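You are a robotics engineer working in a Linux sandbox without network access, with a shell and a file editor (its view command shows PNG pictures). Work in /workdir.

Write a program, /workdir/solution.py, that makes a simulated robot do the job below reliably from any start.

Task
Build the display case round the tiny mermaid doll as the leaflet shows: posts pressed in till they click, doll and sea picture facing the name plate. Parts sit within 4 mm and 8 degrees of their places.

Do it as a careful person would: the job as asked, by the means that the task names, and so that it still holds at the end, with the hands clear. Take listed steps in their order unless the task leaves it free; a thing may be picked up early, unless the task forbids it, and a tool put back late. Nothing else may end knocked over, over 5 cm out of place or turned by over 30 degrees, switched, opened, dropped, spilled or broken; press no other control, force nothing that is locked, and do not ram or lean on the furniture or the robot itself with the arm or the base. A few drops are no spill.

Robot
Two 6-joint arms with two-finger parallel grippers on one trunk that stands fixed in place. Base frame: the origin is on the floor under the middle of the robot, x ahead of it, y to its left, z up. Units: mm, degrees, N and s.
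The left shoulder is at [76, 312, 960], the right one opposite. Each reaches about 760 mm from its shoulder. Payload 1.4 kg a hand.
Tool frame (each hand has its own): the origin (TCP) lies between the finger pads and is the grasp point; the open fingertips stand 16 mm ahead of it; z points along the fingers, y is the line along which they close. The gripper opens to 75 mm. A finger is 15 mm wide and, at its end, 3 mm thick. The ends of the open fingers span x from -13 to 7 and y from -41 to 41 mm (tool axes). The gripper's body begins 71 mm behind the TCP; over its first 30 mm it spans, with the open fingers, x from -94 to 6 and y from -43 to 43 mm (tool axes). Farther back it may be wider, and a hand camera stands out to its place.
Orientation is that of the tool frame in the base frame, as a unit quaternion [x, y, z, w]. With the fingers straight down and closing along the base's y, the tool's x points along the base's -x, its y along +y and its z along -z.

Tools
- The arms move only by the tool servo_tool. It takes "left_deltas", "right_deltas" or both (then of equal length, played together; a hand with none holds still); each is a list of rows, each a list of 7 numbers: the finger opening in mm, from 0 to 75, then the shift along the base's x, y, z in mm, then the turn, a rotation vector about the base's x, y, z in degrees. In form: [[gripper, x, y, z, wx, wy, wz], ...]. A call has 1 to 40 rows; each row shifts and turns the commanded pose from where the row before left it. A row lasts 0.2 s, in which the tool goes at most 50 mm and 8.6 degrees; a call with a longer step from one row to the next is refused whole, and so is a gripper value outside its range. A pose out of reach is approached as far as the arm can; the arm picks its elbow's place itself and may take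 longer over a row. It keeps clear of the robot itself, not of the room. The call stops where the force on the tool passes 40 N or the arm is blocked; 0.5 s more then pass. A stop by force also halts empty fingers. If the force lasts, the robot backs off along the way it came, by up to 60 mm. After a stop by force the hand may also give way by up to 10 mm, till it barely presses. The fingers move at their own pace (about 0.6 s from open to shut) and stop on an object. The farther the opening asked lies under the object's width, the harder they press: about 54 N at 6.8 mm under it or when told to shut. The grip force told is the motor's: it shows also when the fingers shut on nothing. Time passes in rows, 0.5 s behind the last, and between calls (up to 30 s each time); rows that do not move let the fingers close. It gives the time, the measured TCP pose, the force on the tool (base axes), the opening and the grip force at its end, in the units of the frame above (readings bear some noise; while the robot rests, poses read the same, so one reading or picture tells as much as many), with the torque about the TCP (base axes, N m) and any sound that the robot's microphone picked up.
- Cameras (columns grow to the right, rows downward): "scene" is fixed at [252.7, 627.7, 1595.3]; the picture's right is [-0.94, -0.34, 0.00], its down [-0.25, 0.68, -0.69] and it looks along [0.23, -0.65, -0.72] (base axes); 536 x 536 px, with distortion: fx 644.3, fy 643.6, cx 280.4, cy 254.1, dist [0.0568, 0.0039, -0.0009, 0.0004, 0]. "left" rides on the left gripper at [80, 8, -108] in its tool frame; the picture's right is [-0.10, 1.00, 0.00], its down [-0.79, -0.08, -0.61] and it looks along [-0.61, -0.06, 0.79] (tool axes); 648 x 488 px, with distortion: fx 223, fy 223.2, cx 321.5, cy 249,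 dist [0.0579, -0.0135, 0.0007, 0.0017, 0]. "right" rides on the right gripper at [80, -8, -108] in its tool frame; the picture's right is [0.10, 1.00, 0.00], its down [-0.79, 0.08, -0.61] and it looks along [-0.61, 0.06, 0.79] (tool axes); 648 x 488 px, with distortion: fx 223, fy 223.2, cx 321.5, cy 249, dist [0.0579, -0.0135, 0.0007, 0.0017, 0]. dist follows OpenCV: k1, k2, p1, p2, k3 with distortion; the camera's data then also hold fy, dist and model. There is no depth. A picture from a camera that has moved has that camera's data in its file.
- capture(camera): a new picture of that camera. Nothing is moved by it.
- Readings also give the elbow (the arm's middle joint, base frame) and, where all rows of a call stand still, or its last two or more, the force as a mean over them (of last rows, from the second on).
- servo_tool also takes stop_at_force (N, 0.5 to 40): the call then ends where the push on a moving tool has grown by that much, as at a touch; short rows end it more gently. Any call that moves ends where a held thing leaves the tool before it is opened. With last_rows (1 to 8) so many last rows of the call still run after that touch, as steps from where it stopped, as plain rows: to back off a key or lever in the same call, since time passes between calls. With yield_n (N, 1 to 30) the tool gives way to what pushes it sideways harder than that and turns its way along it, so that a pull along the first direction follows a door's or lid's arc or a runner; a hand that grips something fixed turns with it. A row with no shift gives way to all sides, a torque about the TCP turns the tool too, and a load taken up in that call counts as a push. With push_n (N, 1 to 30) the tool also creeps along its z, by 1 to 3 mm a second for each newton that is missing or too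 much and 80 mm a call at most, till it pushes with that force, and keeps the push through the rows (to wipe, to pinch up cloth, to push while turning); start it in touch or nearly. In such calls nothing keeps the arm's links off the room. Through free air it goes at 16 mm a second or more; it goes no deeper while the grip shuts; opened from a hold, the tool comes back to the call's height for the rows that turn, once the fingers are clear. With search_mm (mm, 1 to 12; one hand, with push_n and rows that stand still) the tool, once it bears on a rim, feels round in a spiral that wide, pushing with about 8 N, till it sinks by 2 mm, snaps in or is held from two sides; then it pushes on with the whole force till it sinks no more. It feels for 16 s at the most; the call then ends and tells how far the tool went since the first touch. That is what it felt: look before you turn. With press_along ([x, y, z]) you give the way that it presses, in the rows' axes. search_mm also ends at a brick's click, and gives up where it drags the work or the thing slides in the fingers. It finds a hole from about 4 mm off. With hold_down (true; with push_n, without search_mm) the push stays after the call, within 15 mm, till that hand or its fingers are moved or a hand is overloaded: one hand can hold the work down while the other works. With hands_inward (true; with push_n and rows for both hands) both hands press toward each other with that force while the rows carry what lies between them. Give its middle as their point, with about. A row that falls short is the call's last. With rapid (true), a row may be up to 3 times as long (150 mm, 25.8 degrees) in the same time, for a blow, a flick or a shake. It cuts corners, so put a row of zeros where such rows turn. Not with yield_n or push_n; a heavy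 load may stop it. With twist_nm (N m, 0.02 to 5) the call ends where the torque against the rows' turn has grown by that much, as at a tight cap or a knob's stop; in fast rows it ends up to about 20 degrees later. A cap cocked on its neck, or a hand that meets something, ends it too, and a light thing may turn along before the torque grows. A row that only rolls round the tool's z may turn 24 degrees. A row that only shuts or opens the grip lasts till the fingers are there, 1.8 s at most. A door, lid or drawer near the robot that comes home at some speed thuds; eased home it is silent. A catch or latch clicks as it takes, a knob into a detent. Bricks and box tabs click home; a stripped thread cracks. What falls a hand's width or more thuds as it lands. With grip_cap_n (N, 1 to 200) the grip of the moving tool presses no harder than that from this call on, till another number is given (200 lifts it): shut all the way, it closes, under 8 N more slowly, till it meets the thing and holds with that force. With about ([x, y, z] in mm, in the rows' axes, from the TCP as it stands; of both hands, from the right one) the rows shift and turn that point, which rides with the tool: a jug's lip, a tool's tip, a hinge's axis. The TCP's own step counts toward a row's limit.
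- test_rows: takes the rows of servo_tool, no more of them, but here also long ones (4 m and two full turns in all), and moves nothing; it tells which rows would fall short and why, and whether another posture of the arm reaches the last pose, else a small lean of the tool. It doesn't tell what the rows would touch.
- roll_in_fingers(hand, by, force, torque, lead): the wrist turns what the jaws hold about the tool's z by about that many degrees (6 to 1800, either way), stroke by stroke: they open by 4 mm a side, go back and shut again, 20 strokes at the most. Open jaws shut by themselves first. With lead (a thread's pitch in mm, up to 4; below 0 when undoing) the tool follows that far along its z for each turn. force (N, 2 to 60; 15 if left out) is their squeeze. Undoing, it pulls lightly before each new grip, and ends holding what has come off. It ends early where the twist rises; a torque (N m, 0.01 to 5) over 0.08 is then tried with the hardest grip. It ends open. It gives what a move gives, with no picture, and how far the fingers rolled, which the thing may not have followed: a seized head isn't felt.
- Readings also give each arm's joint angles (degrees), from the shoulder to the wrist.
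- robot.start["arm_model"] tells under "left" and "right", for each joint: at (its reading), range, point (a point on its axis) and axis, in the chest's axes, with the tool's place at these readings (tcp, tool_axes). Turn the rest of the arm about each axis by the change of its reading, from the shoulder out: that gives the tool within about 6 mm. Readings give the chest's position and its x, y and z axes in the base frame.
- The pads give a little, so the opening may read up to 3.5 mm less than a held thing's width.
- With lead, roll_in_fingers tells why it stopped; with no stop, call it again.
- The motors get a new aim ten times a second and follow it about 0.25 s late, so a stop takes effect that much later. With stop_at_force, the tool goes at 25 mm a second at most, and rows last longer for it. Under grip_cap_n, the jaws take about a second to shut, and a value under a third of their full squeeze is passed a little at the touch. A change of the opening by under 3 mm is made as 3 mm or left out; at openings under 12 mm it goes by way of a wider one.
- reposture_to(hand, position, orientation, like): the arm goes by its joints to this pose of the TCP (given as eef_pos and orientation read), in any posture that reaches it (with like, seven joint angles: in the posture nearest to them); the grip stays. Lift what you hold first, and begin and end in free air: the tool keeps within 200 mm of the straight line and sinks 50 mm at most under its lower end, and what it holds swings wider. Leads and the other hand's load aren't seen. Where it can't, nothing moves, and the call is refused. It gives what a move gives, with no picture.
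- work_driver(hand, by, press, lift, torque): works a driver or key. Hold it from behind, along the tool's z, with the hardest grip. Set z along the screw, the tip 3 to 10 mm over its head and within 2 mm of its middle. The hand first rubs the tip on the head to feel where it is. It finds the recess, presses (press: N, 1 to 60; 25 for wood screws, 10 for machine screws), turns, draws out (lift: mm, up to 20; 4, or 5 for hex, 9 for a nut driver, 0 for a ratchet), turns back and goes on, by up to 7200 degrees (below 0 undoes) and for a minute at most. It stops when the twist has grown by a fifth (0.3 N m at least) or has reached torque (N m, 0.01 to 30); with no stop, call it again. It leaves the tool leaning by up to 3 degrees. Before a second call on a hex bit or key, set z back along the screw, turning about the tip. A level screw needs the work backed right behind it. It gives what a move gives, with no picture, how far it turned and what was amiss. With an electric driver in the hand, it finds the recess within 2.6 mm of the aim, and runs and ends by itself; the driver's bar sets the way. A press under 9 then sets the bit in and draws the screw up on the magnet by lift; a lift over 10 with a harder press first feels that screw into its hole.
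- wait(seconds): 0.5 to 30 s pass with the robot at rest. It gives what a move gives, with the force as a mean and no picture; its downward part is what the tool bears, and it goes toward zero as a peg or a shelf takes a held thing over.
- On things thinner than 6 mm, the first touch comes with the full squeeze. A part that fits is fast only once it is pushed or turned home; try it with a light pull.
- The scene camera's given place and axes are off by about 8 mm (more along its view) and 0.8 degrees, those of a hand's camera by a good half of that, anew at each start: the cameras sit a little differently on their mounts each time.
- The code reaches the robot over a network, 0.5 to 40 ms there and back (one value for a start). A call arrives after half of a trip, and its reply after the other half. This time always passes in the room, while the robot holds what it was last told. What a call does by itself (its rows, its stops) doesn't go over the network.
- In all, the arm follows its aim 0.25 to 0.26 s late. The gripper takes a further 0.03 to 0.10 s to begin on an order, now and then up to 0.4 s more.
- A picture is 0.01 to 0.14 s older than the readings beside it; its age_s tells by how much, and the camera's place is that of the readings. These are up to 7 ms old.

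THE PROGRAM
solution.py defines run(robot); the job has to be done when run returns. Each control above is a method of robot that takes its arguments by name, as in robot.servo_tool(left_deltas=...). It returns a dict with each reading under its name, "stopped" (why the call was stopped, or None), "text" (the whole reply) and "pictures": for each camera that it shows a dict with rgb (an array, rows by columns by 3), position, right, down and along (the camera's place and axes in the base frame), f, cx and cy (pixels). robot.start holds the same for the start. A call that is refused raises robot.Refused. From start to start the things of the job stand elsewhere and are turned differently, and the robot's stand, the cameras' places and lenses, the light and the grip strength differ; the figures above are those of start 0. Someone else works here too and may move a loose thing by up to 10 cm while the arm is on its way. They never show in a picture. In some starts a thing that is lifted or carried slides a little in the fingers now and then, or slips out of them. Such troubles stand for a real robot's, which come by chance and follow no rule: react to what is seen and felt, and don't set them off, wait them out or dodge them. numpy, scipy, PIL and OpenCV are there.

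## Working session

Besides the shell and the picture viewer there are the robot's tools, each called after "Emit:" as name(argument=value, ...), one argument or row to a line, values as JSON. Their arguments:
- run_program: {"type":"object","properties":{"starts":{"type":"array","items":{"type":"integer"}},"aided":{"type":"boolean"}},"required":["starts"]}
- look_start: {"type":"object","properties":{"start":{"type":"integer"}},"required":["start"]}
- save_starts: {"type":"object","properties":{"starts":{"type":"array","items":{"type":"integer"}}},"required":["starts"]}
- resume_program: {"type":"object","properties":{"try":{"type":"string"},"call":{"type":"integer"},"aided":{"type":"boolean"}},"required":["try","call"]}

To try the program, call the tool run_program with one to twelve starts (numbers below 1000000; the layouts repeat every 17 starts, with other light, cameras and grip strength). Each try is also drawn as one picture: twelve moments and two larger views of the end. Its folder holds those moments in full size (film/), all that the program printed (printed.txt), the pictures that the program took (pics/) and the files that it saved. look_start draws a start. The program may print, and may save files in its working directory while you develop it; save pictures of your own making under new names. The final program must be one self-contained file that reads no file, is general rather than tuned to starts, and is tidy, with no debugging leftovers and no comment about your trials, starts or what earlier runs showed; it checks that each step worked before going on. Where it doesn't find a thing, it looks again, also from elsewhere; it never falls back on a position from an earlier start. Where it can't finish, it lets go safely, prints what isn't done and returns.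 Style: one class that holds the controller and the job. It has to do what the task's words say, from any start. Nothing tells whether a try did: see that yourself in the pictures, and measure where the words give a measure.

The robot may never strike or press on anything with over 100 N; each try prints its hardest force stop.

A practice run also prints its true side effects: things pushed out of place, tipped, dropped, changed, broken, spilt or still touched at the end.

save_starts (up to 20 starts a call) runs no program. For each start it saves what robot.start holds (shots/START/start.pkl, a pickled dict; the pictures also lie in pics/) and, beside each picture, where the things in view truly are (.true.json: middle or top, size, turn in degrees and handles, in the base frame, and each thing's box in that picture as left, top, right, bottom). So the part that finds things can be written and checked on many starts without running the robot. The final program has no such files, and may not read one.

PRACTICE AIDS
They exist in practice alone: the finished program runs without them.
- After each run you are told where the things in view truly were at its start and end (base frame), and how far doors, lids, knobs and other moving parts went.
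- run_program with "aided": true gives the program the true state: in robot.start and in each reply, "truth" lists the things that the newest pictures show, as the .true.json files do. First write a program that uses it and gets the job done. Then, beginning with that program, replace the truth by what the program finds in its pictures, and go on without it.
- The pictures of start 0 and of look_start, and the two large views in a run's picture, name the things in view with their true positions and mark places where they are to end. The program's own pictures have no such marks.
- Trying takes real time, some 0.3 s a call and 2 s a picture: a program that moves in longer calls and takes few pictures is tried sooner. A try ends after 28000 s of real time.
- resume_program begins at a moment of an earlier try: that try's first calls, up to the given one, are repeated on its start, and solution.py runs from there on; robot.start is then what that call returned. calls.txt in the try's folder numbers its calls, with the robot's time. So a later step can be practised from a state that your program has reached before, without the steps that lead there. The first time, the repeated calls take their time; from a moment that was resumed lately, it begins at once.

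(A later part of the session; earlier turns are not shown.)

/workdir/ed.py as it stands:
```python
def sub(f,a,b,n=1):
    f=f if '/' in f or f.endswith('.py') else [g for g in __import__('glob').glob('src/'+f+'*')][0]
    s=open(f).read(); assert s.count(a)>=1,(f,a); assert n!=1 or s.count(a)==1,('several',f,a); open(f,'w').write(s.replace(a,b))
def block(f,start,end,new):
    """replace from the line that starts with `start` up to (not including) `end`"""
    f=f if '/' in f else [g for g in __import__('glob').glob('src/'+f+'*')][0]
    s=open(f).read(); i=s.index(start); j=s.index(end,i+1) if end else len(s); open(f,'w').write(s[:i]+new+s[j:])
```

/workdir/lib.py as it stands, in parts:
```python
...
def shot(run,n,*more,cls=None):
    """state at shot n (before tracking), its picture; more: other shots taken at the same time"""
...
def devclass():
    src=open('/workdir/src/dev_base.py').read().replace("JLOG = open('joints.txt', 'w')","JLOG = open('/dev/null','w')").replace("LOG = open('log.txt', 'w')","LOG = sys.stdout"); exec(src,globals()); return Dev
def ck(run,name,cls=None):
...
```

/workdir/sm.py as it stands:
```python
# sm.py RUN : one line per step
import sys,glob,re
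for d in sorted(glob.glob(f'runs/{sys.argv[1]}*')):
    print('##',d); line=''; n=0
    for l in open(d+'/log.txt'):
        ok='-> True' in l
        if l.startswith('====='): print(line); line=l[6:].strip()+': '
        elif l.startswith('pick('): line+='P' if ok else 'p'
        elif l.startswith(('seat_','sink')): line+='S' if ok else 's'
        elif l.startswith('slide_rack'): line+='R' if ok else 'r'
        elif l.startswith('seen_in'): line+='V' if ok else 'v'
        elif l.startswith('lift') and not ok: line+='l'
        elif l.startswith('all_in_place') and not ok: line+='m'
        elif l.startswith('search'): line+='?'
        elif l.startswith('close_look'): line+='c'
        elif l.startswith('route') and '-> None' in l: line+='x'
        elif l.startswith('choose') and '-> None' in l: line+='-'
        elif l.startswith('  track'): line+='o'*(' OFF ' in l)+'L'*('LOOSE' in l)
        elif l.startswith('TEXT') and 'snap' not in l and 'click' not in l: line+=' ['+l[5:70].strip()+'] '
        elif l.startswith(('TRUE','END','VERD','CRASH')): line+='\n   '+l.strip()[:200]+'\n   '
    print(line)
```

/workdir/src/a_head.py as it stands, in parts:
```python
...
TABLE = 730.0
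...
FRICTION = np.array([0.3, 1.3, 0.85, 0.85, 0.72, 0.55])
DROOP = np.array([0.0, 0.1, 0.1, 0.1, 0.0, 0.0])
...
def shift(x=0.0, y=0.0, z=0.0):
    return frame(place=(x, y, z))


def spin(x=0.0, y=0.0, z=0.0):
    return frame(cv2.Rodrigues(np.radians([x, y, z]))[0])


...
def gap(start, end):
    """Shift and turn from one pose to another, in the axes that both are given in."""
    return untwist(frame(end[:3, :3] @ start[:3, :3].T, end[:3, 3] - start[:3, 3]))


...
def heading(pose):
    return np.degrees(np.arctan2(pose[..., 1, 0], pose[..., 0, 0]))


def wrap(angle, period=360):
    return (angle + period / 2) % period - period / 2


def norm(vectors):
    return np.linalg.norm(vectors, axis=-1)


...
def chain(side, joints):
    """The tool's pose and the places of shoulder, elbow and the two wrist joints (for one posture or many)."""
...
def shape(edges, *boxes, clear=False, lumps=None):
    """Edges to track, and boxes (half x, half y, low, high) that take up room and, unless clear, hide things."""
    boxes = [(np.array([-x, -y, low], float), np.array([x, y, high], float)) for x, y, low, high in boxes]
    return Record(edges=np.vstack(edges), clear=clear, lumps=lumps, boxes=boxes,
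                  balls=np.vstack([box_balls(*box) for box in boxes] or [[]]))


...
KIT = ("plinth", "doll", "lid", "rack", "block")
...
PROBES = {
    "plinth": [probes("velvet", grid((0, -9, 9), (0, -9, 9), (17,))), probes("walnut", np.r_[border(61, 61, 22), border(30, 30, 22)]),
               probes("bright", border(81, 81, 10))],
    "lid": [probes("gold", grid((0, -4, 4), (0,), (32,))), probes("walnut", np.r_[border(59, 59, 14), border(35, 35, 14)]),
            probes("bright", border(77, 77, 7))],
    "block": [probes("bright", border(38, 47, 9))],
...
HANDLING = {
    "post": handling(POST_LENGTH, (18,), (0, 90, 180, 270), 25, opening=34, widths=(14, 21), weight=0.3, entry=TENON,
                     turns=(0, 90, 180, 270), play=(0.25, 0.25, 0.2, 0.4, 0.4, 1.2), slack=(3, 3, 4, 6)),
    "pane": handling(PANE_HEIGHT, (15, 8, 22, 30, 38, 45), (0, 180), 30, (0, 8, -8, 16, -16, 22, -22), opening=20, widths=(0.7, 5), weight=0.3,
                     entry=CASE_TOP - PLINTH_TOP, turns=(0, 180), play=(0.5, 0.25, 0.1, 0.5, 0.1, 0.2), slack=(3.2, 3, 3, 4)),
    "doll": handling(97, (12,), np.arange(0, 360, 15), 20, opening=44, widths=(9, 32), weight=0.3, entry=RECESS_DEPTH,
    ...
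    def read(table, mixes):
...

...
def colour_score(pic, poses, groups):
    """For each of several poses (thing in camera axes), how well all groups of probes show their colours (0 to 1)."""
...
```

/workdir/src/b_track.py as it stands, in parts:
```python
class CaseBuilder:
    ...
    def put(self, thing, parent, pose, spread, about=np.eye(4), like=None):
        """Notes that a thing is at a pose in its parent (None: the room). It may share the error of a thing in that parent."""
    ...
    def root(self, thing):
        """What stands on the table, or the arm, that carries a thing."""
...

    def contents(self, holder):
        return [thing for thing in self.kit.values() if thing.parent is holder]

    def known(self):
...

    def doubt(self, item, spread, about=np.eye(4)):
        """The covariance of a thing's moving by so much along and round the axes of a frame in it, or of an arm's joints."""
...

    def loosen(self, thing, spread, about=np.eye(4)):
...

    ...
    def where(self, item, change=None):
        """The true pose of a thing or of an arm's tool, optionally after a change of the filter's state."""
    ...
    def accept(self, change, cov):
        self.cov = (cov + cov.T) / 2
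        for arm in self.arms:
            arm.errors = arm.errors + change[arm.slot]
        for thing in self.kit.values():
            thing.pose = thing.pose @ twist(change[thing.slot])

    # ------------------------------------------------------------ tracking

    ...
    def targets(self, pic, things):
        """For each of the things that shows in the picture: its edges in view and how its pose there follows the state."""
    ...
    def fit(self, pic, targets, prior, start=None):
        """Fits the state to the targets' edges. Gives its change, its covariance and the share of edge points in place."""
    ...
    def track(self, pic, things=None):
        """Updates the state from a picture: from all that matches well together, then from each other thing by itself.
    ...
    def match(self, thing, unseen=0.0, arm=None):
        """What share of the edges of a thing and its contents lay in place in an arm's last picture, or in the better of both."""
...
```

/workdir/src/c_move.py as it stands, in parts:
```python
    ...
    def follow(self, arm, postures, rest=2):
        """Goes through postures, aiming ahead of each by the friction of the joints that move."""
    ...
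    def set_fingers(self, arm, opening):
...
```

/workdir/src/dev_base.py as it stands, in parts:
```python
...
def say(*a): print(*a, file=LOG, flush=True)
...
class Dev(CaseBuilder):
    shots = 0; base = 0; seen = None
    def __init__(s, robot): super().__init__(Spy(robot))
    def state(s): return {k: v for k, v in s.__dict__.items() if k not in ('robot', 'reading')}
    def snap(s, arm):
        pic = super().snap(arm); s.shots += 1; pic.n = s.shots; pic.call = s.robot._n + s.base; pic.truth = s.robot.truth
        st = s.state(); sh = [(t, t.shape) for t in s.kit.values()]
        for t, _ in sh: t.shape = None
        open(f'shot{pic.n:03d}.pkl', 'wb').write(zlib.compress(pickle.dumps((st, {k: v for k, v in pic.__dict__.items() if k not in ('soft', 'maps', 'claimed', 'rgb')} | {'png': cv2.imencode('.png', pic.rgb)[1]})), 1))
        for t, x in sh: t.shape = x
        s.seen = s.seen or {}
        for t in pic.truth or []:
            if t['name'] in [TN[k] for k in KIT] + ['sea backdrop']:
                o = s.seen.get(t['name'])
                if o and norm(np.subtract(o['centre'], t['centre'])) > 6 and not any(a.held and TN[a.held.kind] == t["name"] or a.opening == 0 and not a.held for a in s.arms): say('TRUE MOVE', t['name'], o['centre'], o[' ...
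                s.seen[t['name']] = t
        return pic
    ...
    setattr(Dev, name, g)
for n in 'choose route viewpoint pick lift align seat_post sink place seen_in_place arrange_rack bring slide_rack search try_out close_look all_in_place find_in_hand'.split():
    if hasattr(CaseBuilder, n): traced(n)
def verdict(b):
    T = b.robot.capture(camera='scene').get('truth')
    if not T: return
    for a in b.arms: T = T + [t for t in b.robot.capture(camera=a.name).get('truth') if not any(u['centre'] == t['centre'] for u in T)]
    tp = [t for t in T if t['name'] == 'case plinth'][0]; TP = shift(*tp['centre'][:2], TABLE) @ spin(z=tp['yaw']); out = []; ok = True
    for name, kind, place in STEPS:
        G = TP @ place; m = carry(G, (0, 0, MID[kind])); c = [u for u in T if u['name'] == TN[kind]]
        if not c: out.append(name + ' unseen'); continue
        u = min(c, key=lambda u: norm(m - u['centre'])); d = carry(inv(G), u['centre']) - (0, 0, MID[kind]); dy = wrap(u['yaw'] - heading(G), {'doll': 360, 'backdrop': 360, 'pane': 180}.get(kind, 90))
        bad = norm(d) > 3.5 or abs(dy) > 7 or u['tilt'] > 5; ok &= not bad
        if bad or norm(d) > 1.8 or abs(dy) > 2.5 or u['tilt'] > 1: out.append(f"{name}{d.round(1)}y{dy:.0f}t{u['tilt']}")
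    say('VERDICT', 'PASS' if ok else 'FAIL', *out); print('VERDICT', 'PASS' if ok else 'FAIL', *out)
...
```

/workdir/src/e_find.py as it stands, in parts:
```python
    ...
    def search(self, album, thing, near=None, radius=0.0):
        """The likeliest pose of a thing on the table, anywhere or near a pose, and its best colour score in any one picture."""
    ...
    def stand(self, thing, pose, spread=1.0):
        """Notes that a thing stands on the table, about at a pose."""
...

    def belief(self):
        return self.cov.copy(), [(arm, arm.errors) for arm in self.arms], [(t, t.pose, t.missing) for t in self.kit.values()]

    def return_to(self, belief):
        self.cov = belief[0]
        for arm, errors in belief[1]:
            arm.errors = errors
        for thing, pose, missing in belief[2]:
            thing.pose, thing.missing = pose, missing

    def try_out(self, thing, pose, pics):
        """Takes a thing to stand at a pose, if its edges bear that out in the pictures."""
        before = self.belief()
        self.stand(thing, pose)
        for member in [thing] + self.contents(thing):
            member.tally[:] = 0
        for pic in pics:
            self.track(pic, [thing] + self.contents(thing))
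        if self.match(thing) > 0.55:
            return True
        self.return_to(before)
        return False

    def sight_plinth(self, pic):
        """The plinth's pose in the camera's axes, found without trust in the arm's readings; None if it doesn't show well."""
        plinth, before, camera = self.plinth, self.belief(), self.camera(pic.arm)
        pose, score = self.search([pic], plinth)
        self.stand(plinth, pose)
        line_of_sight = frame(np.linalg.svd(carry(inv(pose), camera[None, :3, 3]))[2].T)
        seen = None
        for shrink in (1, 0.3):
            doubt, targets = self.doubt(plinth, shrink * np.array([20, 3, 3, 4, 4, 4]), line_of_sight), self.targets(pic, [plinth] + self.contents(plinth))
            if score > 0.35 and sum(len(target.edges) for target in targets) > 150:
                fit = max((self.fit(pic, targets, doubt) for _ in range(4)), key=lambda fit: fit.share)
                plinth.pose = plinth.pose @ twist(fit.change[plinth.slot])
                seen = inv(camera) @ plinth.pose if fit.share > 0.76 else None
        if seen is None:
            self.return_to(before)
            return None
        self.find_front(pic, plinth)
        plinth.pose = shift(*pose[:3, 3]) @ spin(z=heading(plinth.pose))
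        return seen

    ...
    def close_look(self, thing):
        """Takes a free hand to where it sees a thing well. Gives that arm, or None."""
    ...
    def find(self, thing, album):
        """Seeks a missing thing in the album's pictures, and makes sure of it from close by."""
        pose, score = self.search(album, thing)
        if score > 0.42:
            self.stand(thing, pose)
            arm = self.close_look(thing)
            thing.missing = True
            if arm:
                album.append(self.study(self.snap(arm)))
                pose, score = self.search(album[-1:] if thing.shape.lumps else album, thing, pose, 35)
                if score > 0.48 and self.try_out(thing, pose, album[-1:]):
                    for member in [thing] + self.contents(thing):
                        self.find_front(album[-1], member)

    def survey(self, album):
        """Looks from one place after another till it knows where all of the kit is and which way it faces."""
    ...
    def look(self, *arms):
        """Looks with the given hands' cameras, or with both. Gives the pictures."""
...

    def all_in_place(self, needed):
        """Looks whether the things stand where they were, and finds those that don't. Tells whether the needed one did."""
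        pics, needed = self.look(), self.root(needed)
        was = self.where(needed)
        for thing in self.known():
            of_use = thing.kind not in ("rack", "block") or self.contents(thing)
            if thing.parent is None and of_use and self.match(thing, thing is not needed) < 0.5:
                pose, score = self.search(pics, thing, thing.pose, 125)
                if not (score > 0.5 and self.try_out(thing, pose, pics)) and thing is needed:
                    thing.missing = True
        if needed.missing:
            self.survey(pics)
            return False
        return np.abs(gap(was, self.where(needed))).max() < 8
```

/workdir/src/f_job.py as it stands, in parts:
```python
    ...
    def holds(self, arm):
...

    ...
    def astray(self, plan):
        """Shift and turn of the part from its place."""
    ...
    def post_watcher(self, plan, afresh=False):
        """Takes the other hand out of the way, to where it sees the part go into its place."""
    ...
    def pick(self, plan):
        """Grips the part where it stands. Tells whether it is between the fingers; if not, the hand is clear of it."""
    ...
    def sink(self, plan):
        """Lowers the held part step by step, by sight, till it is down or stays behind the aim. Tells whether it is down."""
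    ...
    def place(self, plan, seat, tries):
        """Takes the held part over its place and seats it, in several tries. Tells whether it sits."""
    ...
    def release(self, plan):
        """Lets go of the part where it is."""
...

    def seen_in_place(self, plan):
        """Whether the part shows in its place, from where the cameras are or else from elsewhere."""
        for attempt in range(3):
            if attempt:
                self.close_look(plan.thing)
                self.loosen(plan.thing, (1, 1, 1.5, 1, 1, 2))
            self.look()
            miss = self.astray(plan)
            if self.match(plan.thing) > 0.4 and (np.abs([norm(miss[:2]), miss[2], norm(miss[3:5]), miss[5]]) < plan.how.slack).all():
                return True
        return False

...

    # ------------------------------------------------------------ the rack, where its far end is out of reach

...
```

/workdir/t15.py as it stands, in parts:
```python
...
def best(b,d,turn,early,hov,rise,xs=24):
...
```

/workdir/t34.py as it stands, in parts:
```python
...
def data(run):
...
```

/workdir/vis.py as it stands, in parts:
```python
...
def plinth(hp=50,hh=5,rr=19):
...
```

```bash
cd /workdir && cat > t37.py <<'EOF'
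from t34 import *
res={}
for run in sorted(glob.glob('runs/025_start*')):
    for k,D in data(run).items():
        s=f'{run[9:]} {k} '
        for j in range(6):
            for w in (1,-1):
                m=(w*D[:,6+j]>.25)&(w*D[:,6+j]<8)
                v=D[m,12+j]
                s+=f'{np.median(v):5.2f}({1.48*np.median(abs(v-np.median(v))):.2f})' if m.sum()>4 else '     -     '
            s+='|'
        print(s)
        for name,g in (('const',0),('g.1',.1),('g.3',.3),('g.5',.5),('g1',1)):
            E=np.array([FRICTION-DROOP,-FRICTION-DROOP])
            for d in D:
                for j in range(6):
                    if abs(d[6+j])>.25:
                        i=int(d[6+j]<0); e=d[12+j]-E[i,j]
                        if abs(d[6+j])<2 and d[-1]==2: res.setdefault(name,[[] for _ in range(6)])[j].append(e)
                        if abs(d[12+j])<2*FRICTION[j]+.2: E[i,j]+=g*e
for n,v in res.items(): print(n,[round(1.48*np.median(np.abs(x)),2) for x in v],[round(np.percentile(np.abs(x),90),2) for x in v],[len(x) for x in v])
EOF
python3 t37.py
```

```text
start24 l  0.32(0.19)-0.21(0.16)| 1.13(0.37)-0.86(0.54)| 0.68(0.51)-1.17(0.55)| 0.33(0.22)-0.87(0.43)| 0.39(0.27)-0.49(0.26)| 0.50(0.24)-0.45(0.38)|
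start24 r      -          -     |     -          -     |     -          -     |     -          -     |     -          -     |     -          -     |
start26 l  0.19(0.12)-0.31(0.23)| 0.92(0.35)-0.99(0.50)| 0.93(0.30)-0.81(0.28)| 0.35(0.26)-0.99(0.60)| 0.53(0.22)-0.51(0.34)| 0.29(0.20)-0.66(0.13)|
start26 r      -          -     |     -          -     |     -          -     |     -          -     |     -          -     |     -          -     |
start27 l  0.28(0.13)-0.20(0.03)| 0.85(0.52)-1.47(0.81)| 1.22(0.49) 0.17(0.90)| 0.11(0.25)-1.23(0.57)| 0.59(0.44)-0.91(0.29)| 0.50(0.24)-0.40(0.22)|
start27 r  0.36(0.15)-0.18(0.11)| 1.15(0.27)-1.18(0.54)| 0.77(0.48)-0.84(0.51)| 0.68(0.53)-0.91(0.50)| 0.63(0.24)-0.84(0.32)| 0.58(0.05)-0.25(0.07)|
start30 l  0.30(0.14)-0.19(0.06)| 1.10(0.31)-0.87(0.49)| 0.55(0.65)-0.97(0.83)| 0.05(0.72)-0.75(0.56)| 0.49(0.28)-0.57(0.13)| 0.42(0.28)-0.67(0.12)|
start30 r  0.32(0.11)-0.27(0.08)| 1.12(0.22)-1.15(0.71)| 0.75(0.47)-0.97(0.21)| 0.51(0.32)-0.76(0.41)| 0.85(0.18)-0.56(0.27)| 0.63(0.12)-0.46(0.08)|
start33 l  0.23(0.13)-0.32(0.17)| 0.68(0.28)-0.94(0.67)| 0.79(0.38)-0.86(0.58)| 0.44(0.23)-0.79(0.57)| 0.57(0.46)-0.77(0.22)| 0.53(0.24)-0.53(0.16)|
start33 r      -          -     |     -          -     |     -          -     |     -          -     |     -          -     |     -          -     |
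start36 l  0.25(0.14)-0.28(0.13)| 0.71(0.37)-1.16(0.23)| 0.80(0.30)-0.98(0.54)|     -     -0.80(0.32)| 0.60(0.27)-0.75(0.44)| 0.15(0.17)-0.68(0.18)|
start36 r      -          -     |     -          -     |     -          -     |     -          -     |     -          -     |     -          -     |
const [np.float64(0.15), np.float64(0.59), np.float64(0.52), np.float64(0.39), np.float64(0.34), np.float64(0.26)] [np.float64(0.22), np.float64(0.85), np.float64(0.98), np.float64(0.7), np.float64(0.5), np.float64(0.39)] [143, 194, 250, 286, 67, 85]
g.1 [np.float64(0.14), np.float64(0.38), np.float64(0.41), np.float64(0.34), np.float64(0.29), np.float64(0.24)] [np.float64(0.23), np.float64(0.63), np.float64(0.84), np.float64(0.59), np.float64(0.42), np.float64(0.32)] [143, 194, 250, 286, 67, 85]
g.3 [np.float64(0.13), np.float64(0.35), np.float64(0.37), np.float64(0.33), np.float64(0.29), np.float64(0.2)] [np.float64(0.24), np.float64(0.61), np.float64(0.81), np.float64(0.57), np.float64(0.41), np.float64(0.34)] [143, 194, 250, 286, 67, 85]
g.5 [np.float64(0.14), np.float64(0.32), np.float64(0.33), np.float64(0.34), np.float64(0.31), np.float64(0.24)] [np.float64(0.24), np.float64(0.57), np.float64(0.79), np.float64(0.6), np.float64(0.43), np.float64(0.36)] [143, 194, 250, 286, 67, 85]
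g1 [np.float64(0.19), np.float64(0.28), np.float64(0.46), np.float64(0.37), np.float64(0.32), np.float64(0.3)] [np.float64(0.34), np.float64(0.53), np.float64(0.85), np.float64(0.66), np.float64(0.7), np.float64(0.45)] [143, 194, 250, 286, 67, 85]
```

```bash
cd /workdir && grep -h "TRUE MOVE" runs/*/log.txt | cut -c1-60 | awk '{print $3,$4}' | sort | uniq -c; cat > t38.py <<'EOF'
import glob,re
for d in sorted(glob.glob('runs/02[1-9]*')+glob.glob('runs/0[3-9]*')):
    held=None; out=[]
    try: L=open(d+'/log.txt').read().split('\n')
    except: continue
    name=None; held=False; where=''
    for l in L:
        if l.startswith('choose') and '-> [' in l: name=re.search(r'-> \[(.*?) (left|right)',l)[1]
        if l.startswith('pick') and 'True' in l: held=True; where='lift'
        if l.startswith('lift'): where='carry'
        if l.startswith('all_in_place'): where='align'
        if l.startswith('align'): where='seat'
        if l.startswith(('place(','slide_rack')): held=False
        if held and l.startswith('  track'):
            m=re.search(r'LOOSE:'+name+r'\[(.*?)\]',l)
            if m: out.append(f"{name}/{where}[{' '.join(m[1].split())}]")
    print(d[5:],*out[:5])
EOF
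python3 t38.py | cut -c1-220
```

```text
      1 case lid
      1 post block
     28 sea backdrop
     52 slotted block
021_start18 pane 0/lift[0 0 0 3 0 0]
021_start21 pane 0/lift[0 0 0 4 0 0] pane 0/lift[0 0 0 1 0 0] pane 0/lift[0 0 0 -1 0 0] pane 0/lift[0 0 0 0 0 0] pane 0/lift[0 0 0 1 0 0]
021_start22
021_start23 pane 0/lift[0 0 0 3 0 0] pane 0/lift[0 0 0 1 0 0] pane 0/lift[0 0 0 1 0 0] doll/seat[-3 1 -2 0 2 0] pane 0/lift[0 0 0 -3 0 0]
022_start18 pane 0/lift[0 0 0 2 0 0] pane 0/lift[0 0 0 -1 0 0] pane 0/lift[0 0 0 2 0 0] pane 0/lift[0 0 0 -1 0 0]
022_start22 pane 0/seat[-2 1 2 0 1 -1]
022_start25 pane 0/lift[0 0 0 2 0 0] pane 0/lift[0 0 0 -2 0 0] pane 0/lift[0 0 0 1 0 0] pane 2/seat[-8 0 -1 0 4 0] pane 0/lift[0 0 0 -1 0 0]
022_start38 post 2/seat[0 7 0 2 0 0] pane 0/lift[0 0 0 1 0 0] doll/lift[3 -1 -1 0 -2 1] pane 0/lift[0 0 0 -1 0 0] lid/carry[0 0 -4 0 0 -1]
023_start24
023_start26
023_start27
023_start28 post 1/carry[1 0 1 0 1 0] pane 0/lift[0 0 0 3 0 0] pane 0/lift[0 0 0 -2 0 0] pane 0/lift[0 0 0 -1 0 0] doll/seat[-3 -1 -5 0 2 -1]
023_start29 pane 0/lift[0 0 0 2 0 0] pane 0/lift[0 0 0 -1 0 0] pane 0/lift[0 0 0 -1 0 0] pane 0/lift[0 0 0 -1 0 0] backdrop/lift[-1 0 4 0 2 0]
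023_start30 post 1/lift[0 -1 1 1 0 0] backdrop/align[1 1 1 0 0 0] backdrop/seat[-1 0 2 0 0 0] backdrop/seat[0 1 2 0 0 0] backdrop/seat[0 0 2 0 0 0]
023_start31 pane 0/lift[0 0 0 -1 0 0] pane 0/lift[0 0 0 1 0 0]
023_start32
023_start33
023_start34 pane 0/lift[0 0 0 2 0 0] pane 0/lift[0 0 0 -2 0 0]
023_start36 pane 1/align[3 0 -7 0 -2 0]
023_start37 pane 0/lift[0 0 0 -2 0 0] pane 1/align[-7 0 -1 0 4 0] pane 0/lift[0 0 0 -2 0 0] pane 0/seat[-2 0 2 0 1 0]
024_start0
025_start24 backdrop/seat[-1 0 2 0 0 0] post 0/align[0 0 2 0 0 0]
025_start26 lid/seat[-2 2 1 4 5 0]
025_start27 post 3/seat[3 -1 -1 0 -2 0] pane 1/align[-5 0 0 0 3 0]
025_start30 post 1/align[0 -11 0 -1 0 0] post 1/align[0 11 0 4 0 0] post 1/align[0 -12 -1 -1 0 0] post 1/seat[0 12 0 4 0 0] pane 0/lift[0 0 0 2 0 0]
025_start33 backdrop/align[1 0 3 0 0 0] doll/align[0 0 1 1 0 -1]
025_start36 pane 0/carry[4 0 -8 0 -2 0]
```

```bash
cd /workdir && cat > t39.py <<'EOF'
from lib import *
import re,copy
for run in sorted(glob.glob('runs/025_*'))+sorted(glob.glob('runs/022_*')):
    L=open(run+'/log.txt').read().split('\n'); i=[k for k,l in enumerate(L) if l.startswith('===== doll')][0]
    j=[k for k in range(i,len(L)) if L[k].startswith('all_in_place')][0]
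    ns=sorted(int(re.search(r'track [lr](\d+)',l)[1]) for l in L[j-2:j])
    b,p,q=shot(run,ns[0],ns[1]); b.look=None
    d=b.kit['doll']; T={t['name']:t for t in (p.truth or [])+(q.truth or [])}
    for pic in (p,q): b.track(pic)
    tp=T.get('case plinth'); true=wrap(T['tiny mermaid doll']['yaw']-(tp['yaw']-heading(b.plinth.pose) if tp else 0)-heading(d.pose))
    base=d.pose; out=[]
    for pic in (p,q):
        s=''
        for dy in range(-60,61,15):
            d.pose=base@spin(z=dy); tg=b.targets(pic,[d])
            if not tg: break
            f=b.fit(pic,tg,b.cov+b.doubt(d,(2,2,0,0,0,6)))
            s+=f' {dy+f.change[d.slot][5]-true:4.0f}:{100*f.share:2.0f}'
        print(run[5:],pic.arm.name[0],f'{-true:3.0f}',len(tg[0].edges) if tg else 0,s)
EOF
python3 t39.py
```

```text
025_start24 l   1 141   -57:59  -43:62  -29:67   -1:90    1:91    2:88   30:60   44:55   69:62
025_start24 r   1 134   -56:51  -41:54  -21:65   -4:79    1:82    6:75   25:58   45:51   58:50
025_start26 l   3 117   -58:58  -37:56  -21:63   -3:71    0:79    6:72   29:61   43:50   64:46
025_start26 r   3 0 
025_start27 l  -2 133   -65:68  -46:61  -30:75  -15:73    0:79   11:80   25:69   39:59   54:52
025_start27 r  -2 142   -61:47  -53:48  -30:48   -5:71   -0:69    2:70   17:53   42:48   54:46
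025_start30 l  -2 139   -61:67  -43:63  -27:70  -14:81   -3:75    8:77   22:69   41:57   57:50
025_start30 r  -2 142   -55:55  -46:53  -30:61   -2:83   -0:87    0:87   30:60   36:55   55:58
025_start33 l  -1 138   -57:52  -53:52  -31:57   -2:84   -1:84    2:85   34:55   38:54   58:50
025_start33 r  -1 0 
025_start36 l   1 141   -54:55  -49:56  -30:56   -1:76    0:82    2:79   28:54   46:55   56:57
025_start36 r   1 0 
022_start18 l  -1 142   -57:57  -51:56  -34:55   -3:76   -1:74    2:77   30:59   42:52   52:49
022_start18 r  -1 161   -61:66  -42:62  -28:73  -12:78   -0:88    5:82   21:69   43:67   52:62
022_start22 l   2 157   -54:50  -37:48  -27:54    0:88    1:88    3:78   16:58   43:44   62:41
022_start22 r   2 70   -56:53  -44:61  -23:65   -5:86    2:87   13:83   30:71   46:69   64:67
022_start25 l  -2 141   -59:53  -45:48  -28:50   -2:74    0:75    1:77   28:57   42:51   51:52
022_start25 r  -2 162   -60:56  -44:60  -29:65  -13:66   -1:71    2:64   18:56   47:49   58:44
022_start38 l   1 142   -55:42  -44:45  -31:46   -2:68    0:68    2:68   32:51   46:45   56:49
022_start38 r   1 159   -59:59  -40:59  -26:68  -12:71    1:85    3:74   26:61   46:61   62:47
```

```bash
cd /workdir && cat > t39.py <<'EOF'
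from lib import *
import re,copy
for run in sorted(glob.glob('runs/025_*'))+sorted(glob.glob('runs/022_*')):
  L=open(run+'/log.txt').read().split('\n'); i=[k for k,l in enumerate(L) if l.startswith('===== doll')][0]
  for key in ('all_in_place','seen_in_place'):
    j=[k for k in range(i,len(L)) if L[k].startswith(key)][0]
    ns=sorted(int(re.search(r'track [lr](\d+)',l)[1]) for l in L[j-2:j])
    b,p,q=shot(run,ns[0],ns[1])
    d=b.kit['doll']
    for pic in (p,q): b.track(pic)
    base=d.pose; S=[];C=[]; turns=np.arange(-180,180,20)
    for dy in turns:
        d.pose=base@spin(z=dy); s=[];c=[]
        for pic in (p,q):
            for tg in b.targets(pic,[d]):
                f=b.fit(pic,[tg],b.cov+b.doubt(d,(2,2,0,0,0,6))); s.append(f.share); c.append(colour_score(pic,tg.pose_of(f.change)[None],PROBES['doll'])[0])
        S.append(np.mean(s)); C.append(np.mean(c))
    print(run[5:],key[:4],len(s),'S',*(100*np.array(S)).astype(int),' C',*(100*np.array(C)).astype(int),' best',turns[np.argmax(S)],turns[np.argmax(C)],turns[np.argmax(np.array(S)*np.sqrt(C))])
EOF
python3 t39.py
```

```text
025_start24 all_ 2 S 55 56 56 55 51 56 55 59 82 86 75 56 54 54 57 56 56 57  C 39 39 37 34 32 31 32 36 47 48 50 41 28 26 27 33 31 35  best 0 20 0
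025_start24 seen 2 S 42 47 44 47 65 56 55 65 88 94 92 77 77 68 66 61 61 47  C 25 23 23 22 23 20 20 21 26 25 25 22 20 19 20 22 23 23  best 0 -20 0
025_start26 all_ 1 S 40 40 43 43 45 49 57 57 63 79 69 62 45 36 35 37 39 41  C 32 33 32 28 24 23 25 28 34 38 39 37 21 22 23 22 21 22  best 0 20 0
025_start26 seen 1 S 39 43 47 43 48 47 57 53 70 90 83 51 36 44 35 43 39 37  C 23 28 32 37 32 20 23 23 33 37 38 33 20 16 19 21 19 16  best 0 20 0
025_start27 all_ 2 S 44 49 48 48 51 56 57 56 65 74 71 55 49 46 50 48 49 53  C 38 42 40 41 43 41 41 43 46 52 53 47 44 42 41 42 34 34  best 0 20 0
025_start27 seen 2 S 46 44 39 43 42 41 41 47 68 76 69 55 51 51 48 44 41 43  C 48 46 45 41 42 43 43 48 54 54 52 44 39 34 36 36 38 41  best 0 -20 0
025_start30 all_ 2 S 46 52 56 51 55 58 60 58 73 80 81 60 54 51 48 46 55 51  C 43 46 45 44 46 43 41 44 50 55 57 53 47 42 38 40 37 39  best 20 20 20
025_start30 seen 2 S 56 56 50 50 47 49 53 54 80 86 81 61 59 56 54 52 55 52  C 44 43 39 42 43 44 44 48 60 60 54 45 42 36 40 41 37 41  best 0 0 0
025_start33 all_ 1 S 48 52 45 46 52 49 51 50 79 83 80 54 51 52 52 50 48 48  C 39 39 42 42 43 35 38 42 54 54 52 56 43 42 40 47 41 39  best 0 40 0
025_start33 seen 1 S 48 61 53 53 52 50 54 47 76 85 66 58 58 55 56 48 46 48  C 30 32 35 37 35 24 28 29 47 43 44 45 34 35 36 35 34 34  best 0 -20 0
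025_start36 all_ 1 S 48 54 51 48 54 52 54 58 76 82 77 58 56 57 52 48 57 56  C 48 48 52 49 47 45 43 49 60 59 61 52 44 38 44 50 43 45  best 0 20 0
025_start36 seen 1 S 56 54 48 47 51 44 47 50 86 88 87 51 47 47 53 45 47 50  C 45 47 47 49 53 47 42 43 56 56 56 45 38 35 45 51 43 44  best 0 -20 0
022_start18 all_ 2 S 52 57 57 52 49 54 61 59 71 81 72 63 55 48 51 55 51 52  C 45 41 41 42 46 46 48 50 57 61 60 51 45 42 41 42 39 40  best 0 0 0
022_start18 seen 2 S 48 48 49 47 47 51 52 60 76 82 82 58 52 49 51 47 47 47  C 39 38 38 40 39 40 40 41 49 48 50 43 39 35 36 41 34 37  best 0 20 20
022_start22 all_ 2 S 47 51 47 47 52 50 51 54 78 87 77 59 54 53 54 51 48 47  C 25 26 25 25 25 25 29 32 36 35 33 29 26 25 26 31 27 26  best 0 -20 0
022_start22 seen 2 S 48 48 47 48 46 47 51 60 72 79 73 54 51 47 44 47 50 47  C 26 28 29 27 26 28 32 33 39 40 42 34 31 27 29 31 25 25  best 0 20 0
022_start25 all_ 2 S 50 49 47 51 48 50 54 53 64 72 68 49 48 45 46 48 51 50  C 42 40 41 40 44 43 43 48 57 61 61 49 43 39 38 43 42 42  best 0 0 0
022_start25 seen 2 S 45 46 46 43 43 44 51 51 68 74 77 52 49 49 48 43 48 49  C 43 39 37 43 40 41 41 43 53 53 53 42 41 35 34 39 35 39  best 20 0 20
022_start38 all_ 2 S 44 46 42 43 44 49 50 52 66 76 67 55 49 45 44 44 44 48  C 45 41 39 41 45 45 48 47 60 62 61 51 43 41 43 40 40 43  best 0 0 0
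022_start38 seen 2 S 44 51 48 47 49 43 52 55 71 76 74 57 50 49 47 46 51 49  C 42 42 40 40 38 41 42 45 51 51 53 45 40 37 38 41 38 42  best 0 20 0
```

```bash
cd /workdir && python3 - <<'EOF'
import glob,re,collections
R=collections.defaultdict(list)
for d in sorted(glob.glob('runs/02[2-9]*')):
    try: L=open(d+'/log.txt').read().split('=====')[0].split('\n')
    except: continue
    for l in L:
        m=re.match(r'search\((\(.*?\)|<list>),(\w+)(,.*)?\) -> .*,([\d.]+)\) cpu(\d+)',l)
        if m: R[m[2],bool(m[3])].append(float(m[4]))
for k,v in sorted(R.items()): print(k,len(v),sorted(v)[:14],max(v))
EOF
grep -h "^try_out" runs/02[2-9]*/log.txt | awk '{print substr($1,9,4), $(NF-1)}' | sort | uniq -c; grep -h "^all_in_place" runs/02[2-9]*/log.txt | grep -c False
```

```text
('block', False) 18 [0.54, 0.61, 0.61, 0.61, 0.62, 0.63, 0.63, 0.63, 0.63, 0.64, 0.65, 0.65, 0.66, 0.66] 0.81
('block', True) 18 [0.6, 0.62, 0.63, 0.63, 0.63, 0.63, 0.64, 0.64, 0.65, 0.65, 0.65, 0.66, 0.66, 0.67] 0.8
('doll', False) 22 [0.59, 0.61, 0.63, 0.63, 0.64, 0.66, 0.66, 0.67, 0.67, 0.69, 0.7, 0.7, 0.71, 0.72] 0.79
('doll', True) 22 [0.41, 0.48, 0.55, 0.57, 0.57, 0.58, 0.61, 0.68, 0.68, 0.69, 0.69, 0.69, 0.7, 0.7] 0.79
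('lid', False) 22 [0.69, 0.79, 0.79, 0.8, 0.8, 0.83, 0.83, 0.84, 0.84, 0.84, 0.86, 0.86, 0.86, 0.86] 0.9
('lid', True) 21 [0.71, 0.76, 0.83, 0.83, 0.83, 0.83, 0.84, 0.84, 0.85, 0.85, 0.85, 0.86, 0.86, 0.87] 0.91
('plinth', False) 57 [0.48, 0.48, 0.64, 0.65, 0.7, 0.72, 0.72, 0.73, 0.73, 0.73, 0.74, 0.75, 0.75, 0.76] 0.93
('plinth', True) 20 [0.38, 0.64, 0.69, 0.75, 0.8, 0.8, 0.81, 0.82, 0.85, 0.86, 0.86, 0.88, 0.88, 0.88] 0.93
('rack', False) 20 [0.72, 0.72, 0.72, 0.73, 0.74, 0.75, 0.76, 0.76, 0.77, 0.77, 0.78, 0.78, 0.78, 0.79] 0.82
('rack', True) 18 [0.73, 0.73, 0.74, 0.74, 0.76, 0.77, 0.77, 0.77, 0.77, 0.78, 0.79, 0.79, 0.79, 0.8] 0.82
     18 bloc True
      2 doll False
     21 doll True
     21 lid, True
     18 rack True
0
```

```bash
cd /workdir && cat > e.py <<'EOF'
from ed import *
block('e_find','    def belief','    def sight_plinth','''    def belief(self):
        return self.cov.copy(), [(arm, arm.errors) for arm in self.arms], [(t, t.pose, t.missing, t.tally.copy()) for t in self.kit.values()]

    def return_to(self, belief):
        self.cov = belief[0]
        for arm, errors in belief[1]:
            arm.errors = errors
        for thing, *known in belief[2]:
            thing.pose, thing.missing, thing.tally = known

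    def turn_to_fit(self, doll, pics):
        """The doll's outline fits fairly even when it is turned wrongly, so this tries all turns and takes the best."""
        pose, turns, merits = doll.pose, np.arange(0, 360, 15), []
        for turn in turns:
            doll.pose = pose @ spin(z=turn)
            shares = [self.fit(pic, [target], self.cov + self.doubt(doll, (2, 2, 0, 0, 0, 6))).share
                      for pic in pics for target in self.targets(pic, [doll]) if len(target.edges) > 60]
            merits.append(np.mean(shares or 0) + 0.08 * (turn == 0))
        doll.pose = pose
        if np.argmax(merits):
            self.put(doll, doll.parent, pose @ spin(z=turns[np.argmax(merits)]), (2, 2, 0, 0, 0, 8), like=doll)
            for pic in pics:
                self.track(pic, [doll])

    def try_out(self, thing, pose, pics, least=0.55):
        """Takes a thing to stand at a pose, if at least that share of its edges bears it out in the pictures."""
        before = self.belief()
        self.stand(thing, pose)
        for member in [thing] + self.contents(thing):
            member.tally[:] = 0
        for pic in pics:
            self.track(pic, [thing] + self.contents(thing))
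        if thing.shape.lumps:
            self.turn_to_fit(thing, pics)
        if self.match(thing) > least:
            return True
        self.return_to(before)
        return False

''')
sub('e_find','if score > 0.48 and self.try_out','if score > 0.4 and self.try_out')
block('e_find','    def all_in_place',None,'''    def look_at(self, thing):
        """Looks with both cameras, and makes sure of the way in which the thing is turned."""
        pics = self.look()
        if thing.shape.lumps:
            self.turn_to_fit(thing, pics)
        return pics

    def all_in_place(self, part):
        """Looks whether the things stand where they were, and finds those that don't. Tells whether the part's stand did."""
        needed = self.root(part)
        was, pics = self.where(needed), self.look_at(needed)
        for thing in self.known():
            of_use = thing.kind not in ("rack", "block") or self.contents(thing)
            match = self.match(thing, thing is not needed)
            if thing.parent is None and of_use and match < (0.68 if thing is needed else 0.4):
                pose, score = self.search(pics, thing, thing.pose, 125)
                if not (score > 0.35 and self.try_out(thing, pose, pics, max(match + 0.1, 0.6))):
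                    thing.missing = thing is needed and match < 0.5
        if needed.missing:
            self.survey(pics)
            return False
        return np.abs(gap(was, self.where(needed))).max() < 12
''')
block('f_job','    def seen_in_place','    # ------------------------------------------------------------ the rack','''    def let_go(self, arm):
        """Lowers what a hand holds, where it is, till it rests on something, and opens the fingers."""
        pose = self.where(arm.held)
        plan = Record(arm=arm, thing=arm.held, how=HANDLING[arm.held.kind], rise=50, base=None, entry=pose[2, 3] - TABLE,
                      goal=shift(*pose[:2, 3], TABLE) @ spin(z=heading(pose)))
        self.sink(plan)
        self.release(plan)

    def seek(self, plan):
        """Finds a part that has left the hand: in its holder, on the plinth or standing on the table."""
        thing, fallen = plan.thing, plan.thing.pose
        for spot in (plan.origin, plan):
            if spot.base and norm(gap(self.goal(spot), fallen)[:2]) < 20:
                self.put(thing, spot.base, spot.goal, (1, 1, 2, 1.5, 1.5, 3))
                self.close_look(thing)
                self.look_at(thing)
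                if self.match(thing) > 0.55:
                    return
        self.stand(thing, fallen)
        thing.missing = True
        if thing.kind not in KIT:
            raise RuntimeError(f"a {thing.kind} has fallen over")
        self.survey([])

    def seen_in_place(self, plan):
        """Whether the part shows in its place, from where the cameras are or else from elsewhere."""
        for attempt in range(3):
            if attempt:
                self.close_look(plan.thing)
                self.loosen(plan.thing, (1, 1, 1.5, 1, 1, 2))
            self.look_at(plan.thing)
            miss = self.astray(plan)
            if self.match(plan.thing) > 0.4 and (np.abs([norm(miss[:2]), miss[2], norm(miss[3:5]), miss[5]]) < plan.how.slack).all():
                return True
        return False

    def bring(self, plan):
        """Takes a part from where it is to its place, or else back. Tells whether it is in its place."""
        self.post_watcher(plan)
        if not self.pick(plan):
            return False
        if self.lift(plan) and self.place(plan, self.seat_post if plan.thing.kind == "post" else self.sink, 20):
            self.release(plan)
            return self.seen_in_place(plan)
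        if self.holds(plan.arm) and self.place(plan.origin, self.sink, 8):
            self.release(plan.origin)
        else:
            self.let_go(plan.arm)
            self.seek(plan)
        return False

''')
sub('f_job','''        for arm in self.arms:
            arm.opening = 75
''','''        for arm in self.arms:
            if arm.held:
                self.let_go(arm)
        for arm in self.arms:
            arm.opening = 75
''')
sub('dev_base','all_in_place find_in_hand','all_in_place seek let_go')
sub('dev_base','''    for a in b.arms: T = T +''','''    T = T + b.last_truth
    for a in b.arms: T = T +''')
sub('dev_base','''        s.seen = s.seen or {}
''','''        s.seen = s.seen or {}; s.last_truth = (s.last_truth + [t for t in pic.truth or [] if t['name'] == 'grooved post' and t['centre'][2] > 802])[-12:]
''')
sub('dev_base','shots = 0; base = 0; seen = None','shots = 0; base = 0; seen = None; last_truth = []')
EOF
python3 e.py
cat > src/dev_t.py <<'EOF'

class Tester(Dev):
    """fakes moves (by shifting the belief) and drops (by opening the fingers)"""
    moves = {}; drops = {}; step = None
    def do_step(s, name, *a):
        s.step = name; super().do_step(name, *a)
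    def all_in_place(s, part):
        k = (s.step, part.kind)
        if k in s.moves:
            t = s.root(part); d = s.moves.pop(k); say('FAKE MOVE', t.name, d)
            t.pose = t.pose @ shift(*d[:2]) @ spin(z=d[2])
        return super().all_in_place(part)
    def lift(s, plan):
        if s.step in s.drops:
            h = s.drops.pop(s.step); follow = s.follow
            def cut(arm, postures, rest=2):
                z = chain(arm.side, postures)[0][:, 2, 3]; follow(arm, postures[z < z[0] + h], rest); say('FAKE DROP', h)
                s.set_fingers(arm, 40); s.set_fingers(arm, 0); del s.follow
            s.follow = cut
        return super().lift(plan)
    def state(s): return {k: v for k, v in super().state().items() if k != 'follow'}
def run(robot):
    b = Tester(robot); y = robot.start['left_eef_pos'][1]; k = int(abs(y * 10)) % 2
    b.moves = {('left back post', 'post'): (44, 0, 0), ('right back post', 'plinth'): (-30, 40, 15), ('sea backdrop', 'backdrop'): (0, 45, 0), ('doll', 'doll'): (50, -60, 70),
               ('right front post', 'plinth'): (60, -70, -20), ('left pane', 'pane'): (-60, -50, 10), ('front pane', 'plinth'): (20, 20, 0), ('lid', 'lid'): (-70, 30, 25)}
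    b.drops = {'doll': 20, 'lid': 60, 'left front post': 5, 'right pane': 5}
    try: b.run()
    except Exception: say('CRASH', traceback.format_exc()); raise
    say('END', b.reading['time'], sum(t.built for t in b.kit.values())); verdict(b)
EOF
sed -i "s/elif l.startswith(('TRUE','END'/elif l.startswith('FAKE'): line+=' <'+l[5:].strip()+'> '\n        elif l.startswith(('TRUE','END'/" sm.py
./mk2.sh src/dev_base.py src/dev_t.py
```

```text
(no output)
```

Emit:
run_program(
  starts=[36,24,29],
  aided=true,
)

```text
start 36: the program ran to its end; ended at 443 s after 237 calls; force stops 0; side effects: none; picture: runs/026_start36/film.png
truly, at the start (base frame, mm): case plinth middle [399.0, 264.0, 741.0], turned -54.0 degrees; sea backdrop middle [417.0, 474.0, 791.0], turned -58.0 degrees; clear pane middle [379.0, 450.0, 791.0], turned -58.0 degrees; clear pane middle [341.0, 426.0, 791.0], turned -58.0 degrees; clear pane middle [303.0, 402.0, 791.0], turned -58.0 degrees; tiny mermaid doll middle [418.0, 121.0, 778.0], turned -97.0 degrees; case lid middle [612.0, 303.0, 749.0], turned -54.0 degrees; grooved post middle [495.0, 209.0, 800.0], turned -79.0 degrees; grooved post middle [550.0, 219.0, 800.0], turned -79.0 degrees; grooved post middle [503.0, 166.0, 800.0], turned -79.0 degrees; grooved post middle [558.0, 176.0, 800.0], turned -79.0 degrees; slotted block middle [360.0, 438.0, 740.0], turned -58.0 degrees; post block middle [526.0, 193.0, 739.0], turned -79.0 degrees; closed laptop middle [211.0, 616.0, 738.0], turned 36.0 degrees
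truly, at the end (base frame, mm): case plinth middle [399.0, 264.0, 741.0], turned -54.0 degrees; sea backdrop middle [439.0, 294.0, 808.0], turned -54.0 degrees; clear pane middle [379.0, 450.0, 791.0], turned -58.0 degrees; clear pane middle [341.0, 426.0, 791.0], turned -58.0 degrees; clear pane middle [303.0, 402.0, 791.0], turned -58.0 degrees; tiny mermaid doll middle [488.0, 111.0, 744.0], turned -94.0 degrees; case lid middle [612.0, 303.0, 749.0], turned -54.0 degrees; grooved post middle [469.0, 253.0, 804.0], turned -54.0 degrees; grooved post middle [550.0, 219.0, 800.0], turned -79.0 degrees; grooved post middle [410.0, 334.0, 804.0], turned 36.0 degrees; grooved post middle [558.0, 176.0, 800.0], turned -79.0 degrees; slotted block middle [360.0, 438.0, 740.0], turned -58.0 degrees; closed laptop middle [211.0, 616.0, 738.0], turned 36.0 degrees; photo printer middle [165.0, 704.0, 783.0], turned 36.0 degrees
Stopped: I can't make out the doll. Not done: doll, left front post, right front post, left pane, right pane, front pane, lid.
VERDICT FAIL doll[176.1 -17.9 -50.5]y-40t94 left front post[ -0.2 100.    0. ]y0t0 right front post[  0.  100.2   0. ]y0t0 left pane[  3.4 118.1 -17.5]y86t0 right pane[  3.4 218.1 -17.5]y86t0 front pane[-168.1   53.4  -17.5]y-4t0 lid[  93.6  195.2 -131.5]y0t0

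start 24: the program ran to its end; ended at 979 s after 804 calls; force stops 4, the hardest at 49 N; side effects: none; picture: runs/026_start24/film.png
truly, at the start (base frame, mm): case plinth middle [398.0, 117.0, 741.0], turned -99.0 degrees; sea backdrop middle [560.0, 272.0, 791.0], turned -90.0 degrees; clear pane middle [515.0, 272.0, 791.0], turned -90.0 degrees; clear pane middle [470.0, 272.0, 791.0], turned -90.0 degrees; clear pane middle [425.0, 272.0, 791.0], turned -90.0 degrees; tiny mermaid doll middle [312.0, -9.0, 778.0], turned -148.0 degrees; case lid middle [576.0, -7.0, 749.0], turned -99.0 degrees; grooved post middle [403.0, 3.0, 800.0], turned -99.0 degrees; grooved post middle [458.0, -6.0, 800.0], turned -99.0 degrees; grooved post middle [396.0, -41.0, 800.0], turned -99.0 degrees; grooved post middle [451.0, -49.0, 800.0], turned -99.0 degrees; photo printer middle [544.0, 593.0, 783.0], turned -9.0 degrees; closed laptop middle [514.0, 499.0, 738.0], turned -9.0 degrees; slotted block middle [493.0, 272.0, 740.0], turned -90.0 degrees; pencil case middle [690.0, -758.0, 892.0], turned -124.0 degrees
truly, at the end (base frame, mm): case plinth middle [460.0, 155.0, 741.0], turned -92.0 degrees; sea backdrop middle [510.0, 154.0, 808.0], turned -92.0 degrees; clear pane middle [514.0, 283.0, 798.0], turned -93.0 degrees; clear pane middle [471.0, 284.0, 791.0], turned -93.0 degrees; clear pane middle [427.0, 285.0, 791.0], turned -93.0 degrees; tiny mermaid doll middle [463.0, 156.0, 766.0], turned -48.0 degrees; grooved post middle [508.0, 104.0, 804.0], turned -92.0 degrees; grooved post middle [511.0, 204.0, 804.0], turned -2.0 degrees; grooved post middle [424.0, 208.0, 761.0], turned -145.0 degrees; photo printer middle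 [544.0, 596.0, 783.0], turned -8.0 degrees; closed laptop middle [516.0, 502.0, 738.0], turned -8.0 degrees; slotted block middle [494.0, 283.0, 740.0], turned -93.0 degrees
Stopped: I can't make out the block. Not done: left front post, right front post, left pane, right pane, front pane, lid.
VERDICT FAIL doll[ -1.1   3.  -28.5]y44t94 left front post[ -1.7  12.2 -43. ]y37t90 right front post[51.4 39.5  0. ]y-8t0 left pane[  6.5  79.3 -17.5]y89t0 right pane[  6.5 179.3 -17.5]y89t0 front pane[-128.8   12.5  -17.5]y-1t0 lid[ 157.9  121.6 -131.5]y-7t0

start 29: the program ran to its end; ended at 558 s after 341 calls; force stops 0; side effects: dc doll on the floor; picture: runs/026_start29/film.png
truly, at the start (base frame, mm): case plinth middle [434.0, 11.0, 741.0], turned -99.0 degrees; sea backdrop middle [590.0, 153.0, 791.0], turned -106.0 degrees; clear pane middle [547.0, 165.0, 791.0], turned -106.0 degrees; clear pane middle [504.0, 178.0, 791.0], turned -106.0 degrees; clear pane middle [460.0, 190.0, 791.0], turned -106.0 degrees; tiny mermaid doll middle [363.0, -114.0, 778.0], turned -69.0 degrees; case lid middle [608.0, -107.0, 749.0], turned -101.0 degrees; grooved post middle [438.0, -103.0, 800.0], turned -99.0 degrees; grooved post middle [493.0, -112.0, 800.0], turned -99.0 degrees; grooved post middle [431.0, -147.0, 800.0], turned -99.0 degrees; grooved post middle [486.0, -156.0, 800.0], turned -99.0 degrees; post block middle [462.0, -129.0, 739.0], turned -99.0 degrees; photo printer middle [579.0, 487.0, 783.0], turned -9.0 degrees; closed laptop middle [550.0, 393.0, 738.0], turned -9.0 degrees
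truly, at the end (base frame, mm): case plinth middle [434.0, 11.0, 741.0], turned -99.0 degrees; sea backdrop middle [483.0, 2.0, 808.0], turned -99.0 degrees; clear pane middle [490.0, 177.0, 791.0], turned -94.0 degrees; clear pane middle [441.0, 180.0, 791.0], turned -94.0 degrees; clear pane middle [403.0, 181.0, 791.0], turned -94.0 degrees; case lid middle [608.0, -107.0, 749.0], turned -101.0 degrees; grooved post middle [475.0, -46.0, 804.0], turned -98.0 degrees; grooved post middle [493.0, -112.0, 800.0], turned -99.0 degrees; grooved post middle [491.0, 52.0, 804.0], turned -98.0 degrees; grooved post middle [486.0, -156.0, 800.0], turned -99.0 degrees; photo printer middle [579.0, 487.0, 783.0], turned -9.0 degrees; closed laptop middle [550.0, 393.0, 738.0], turned -9.0 degrees
Stopped: I can't make out the doll. Not done: doll, left front post, right front post, left pane, right pane, front pane, lid.
VERDICT FAIL doll unseen left front post[ 0.6 99.9  0. ]y1t0 right front post[-0.1 99.4  0. ]y1t0 left pane[-19.5 118.  -17.5]y-85t5 right pane[-19.5 218.  -17.5]y-85t5 front pane[-163.1   -7.2  -17.5]y5t4 lid[  89.3  190.3 -131.5]y-2t0
```

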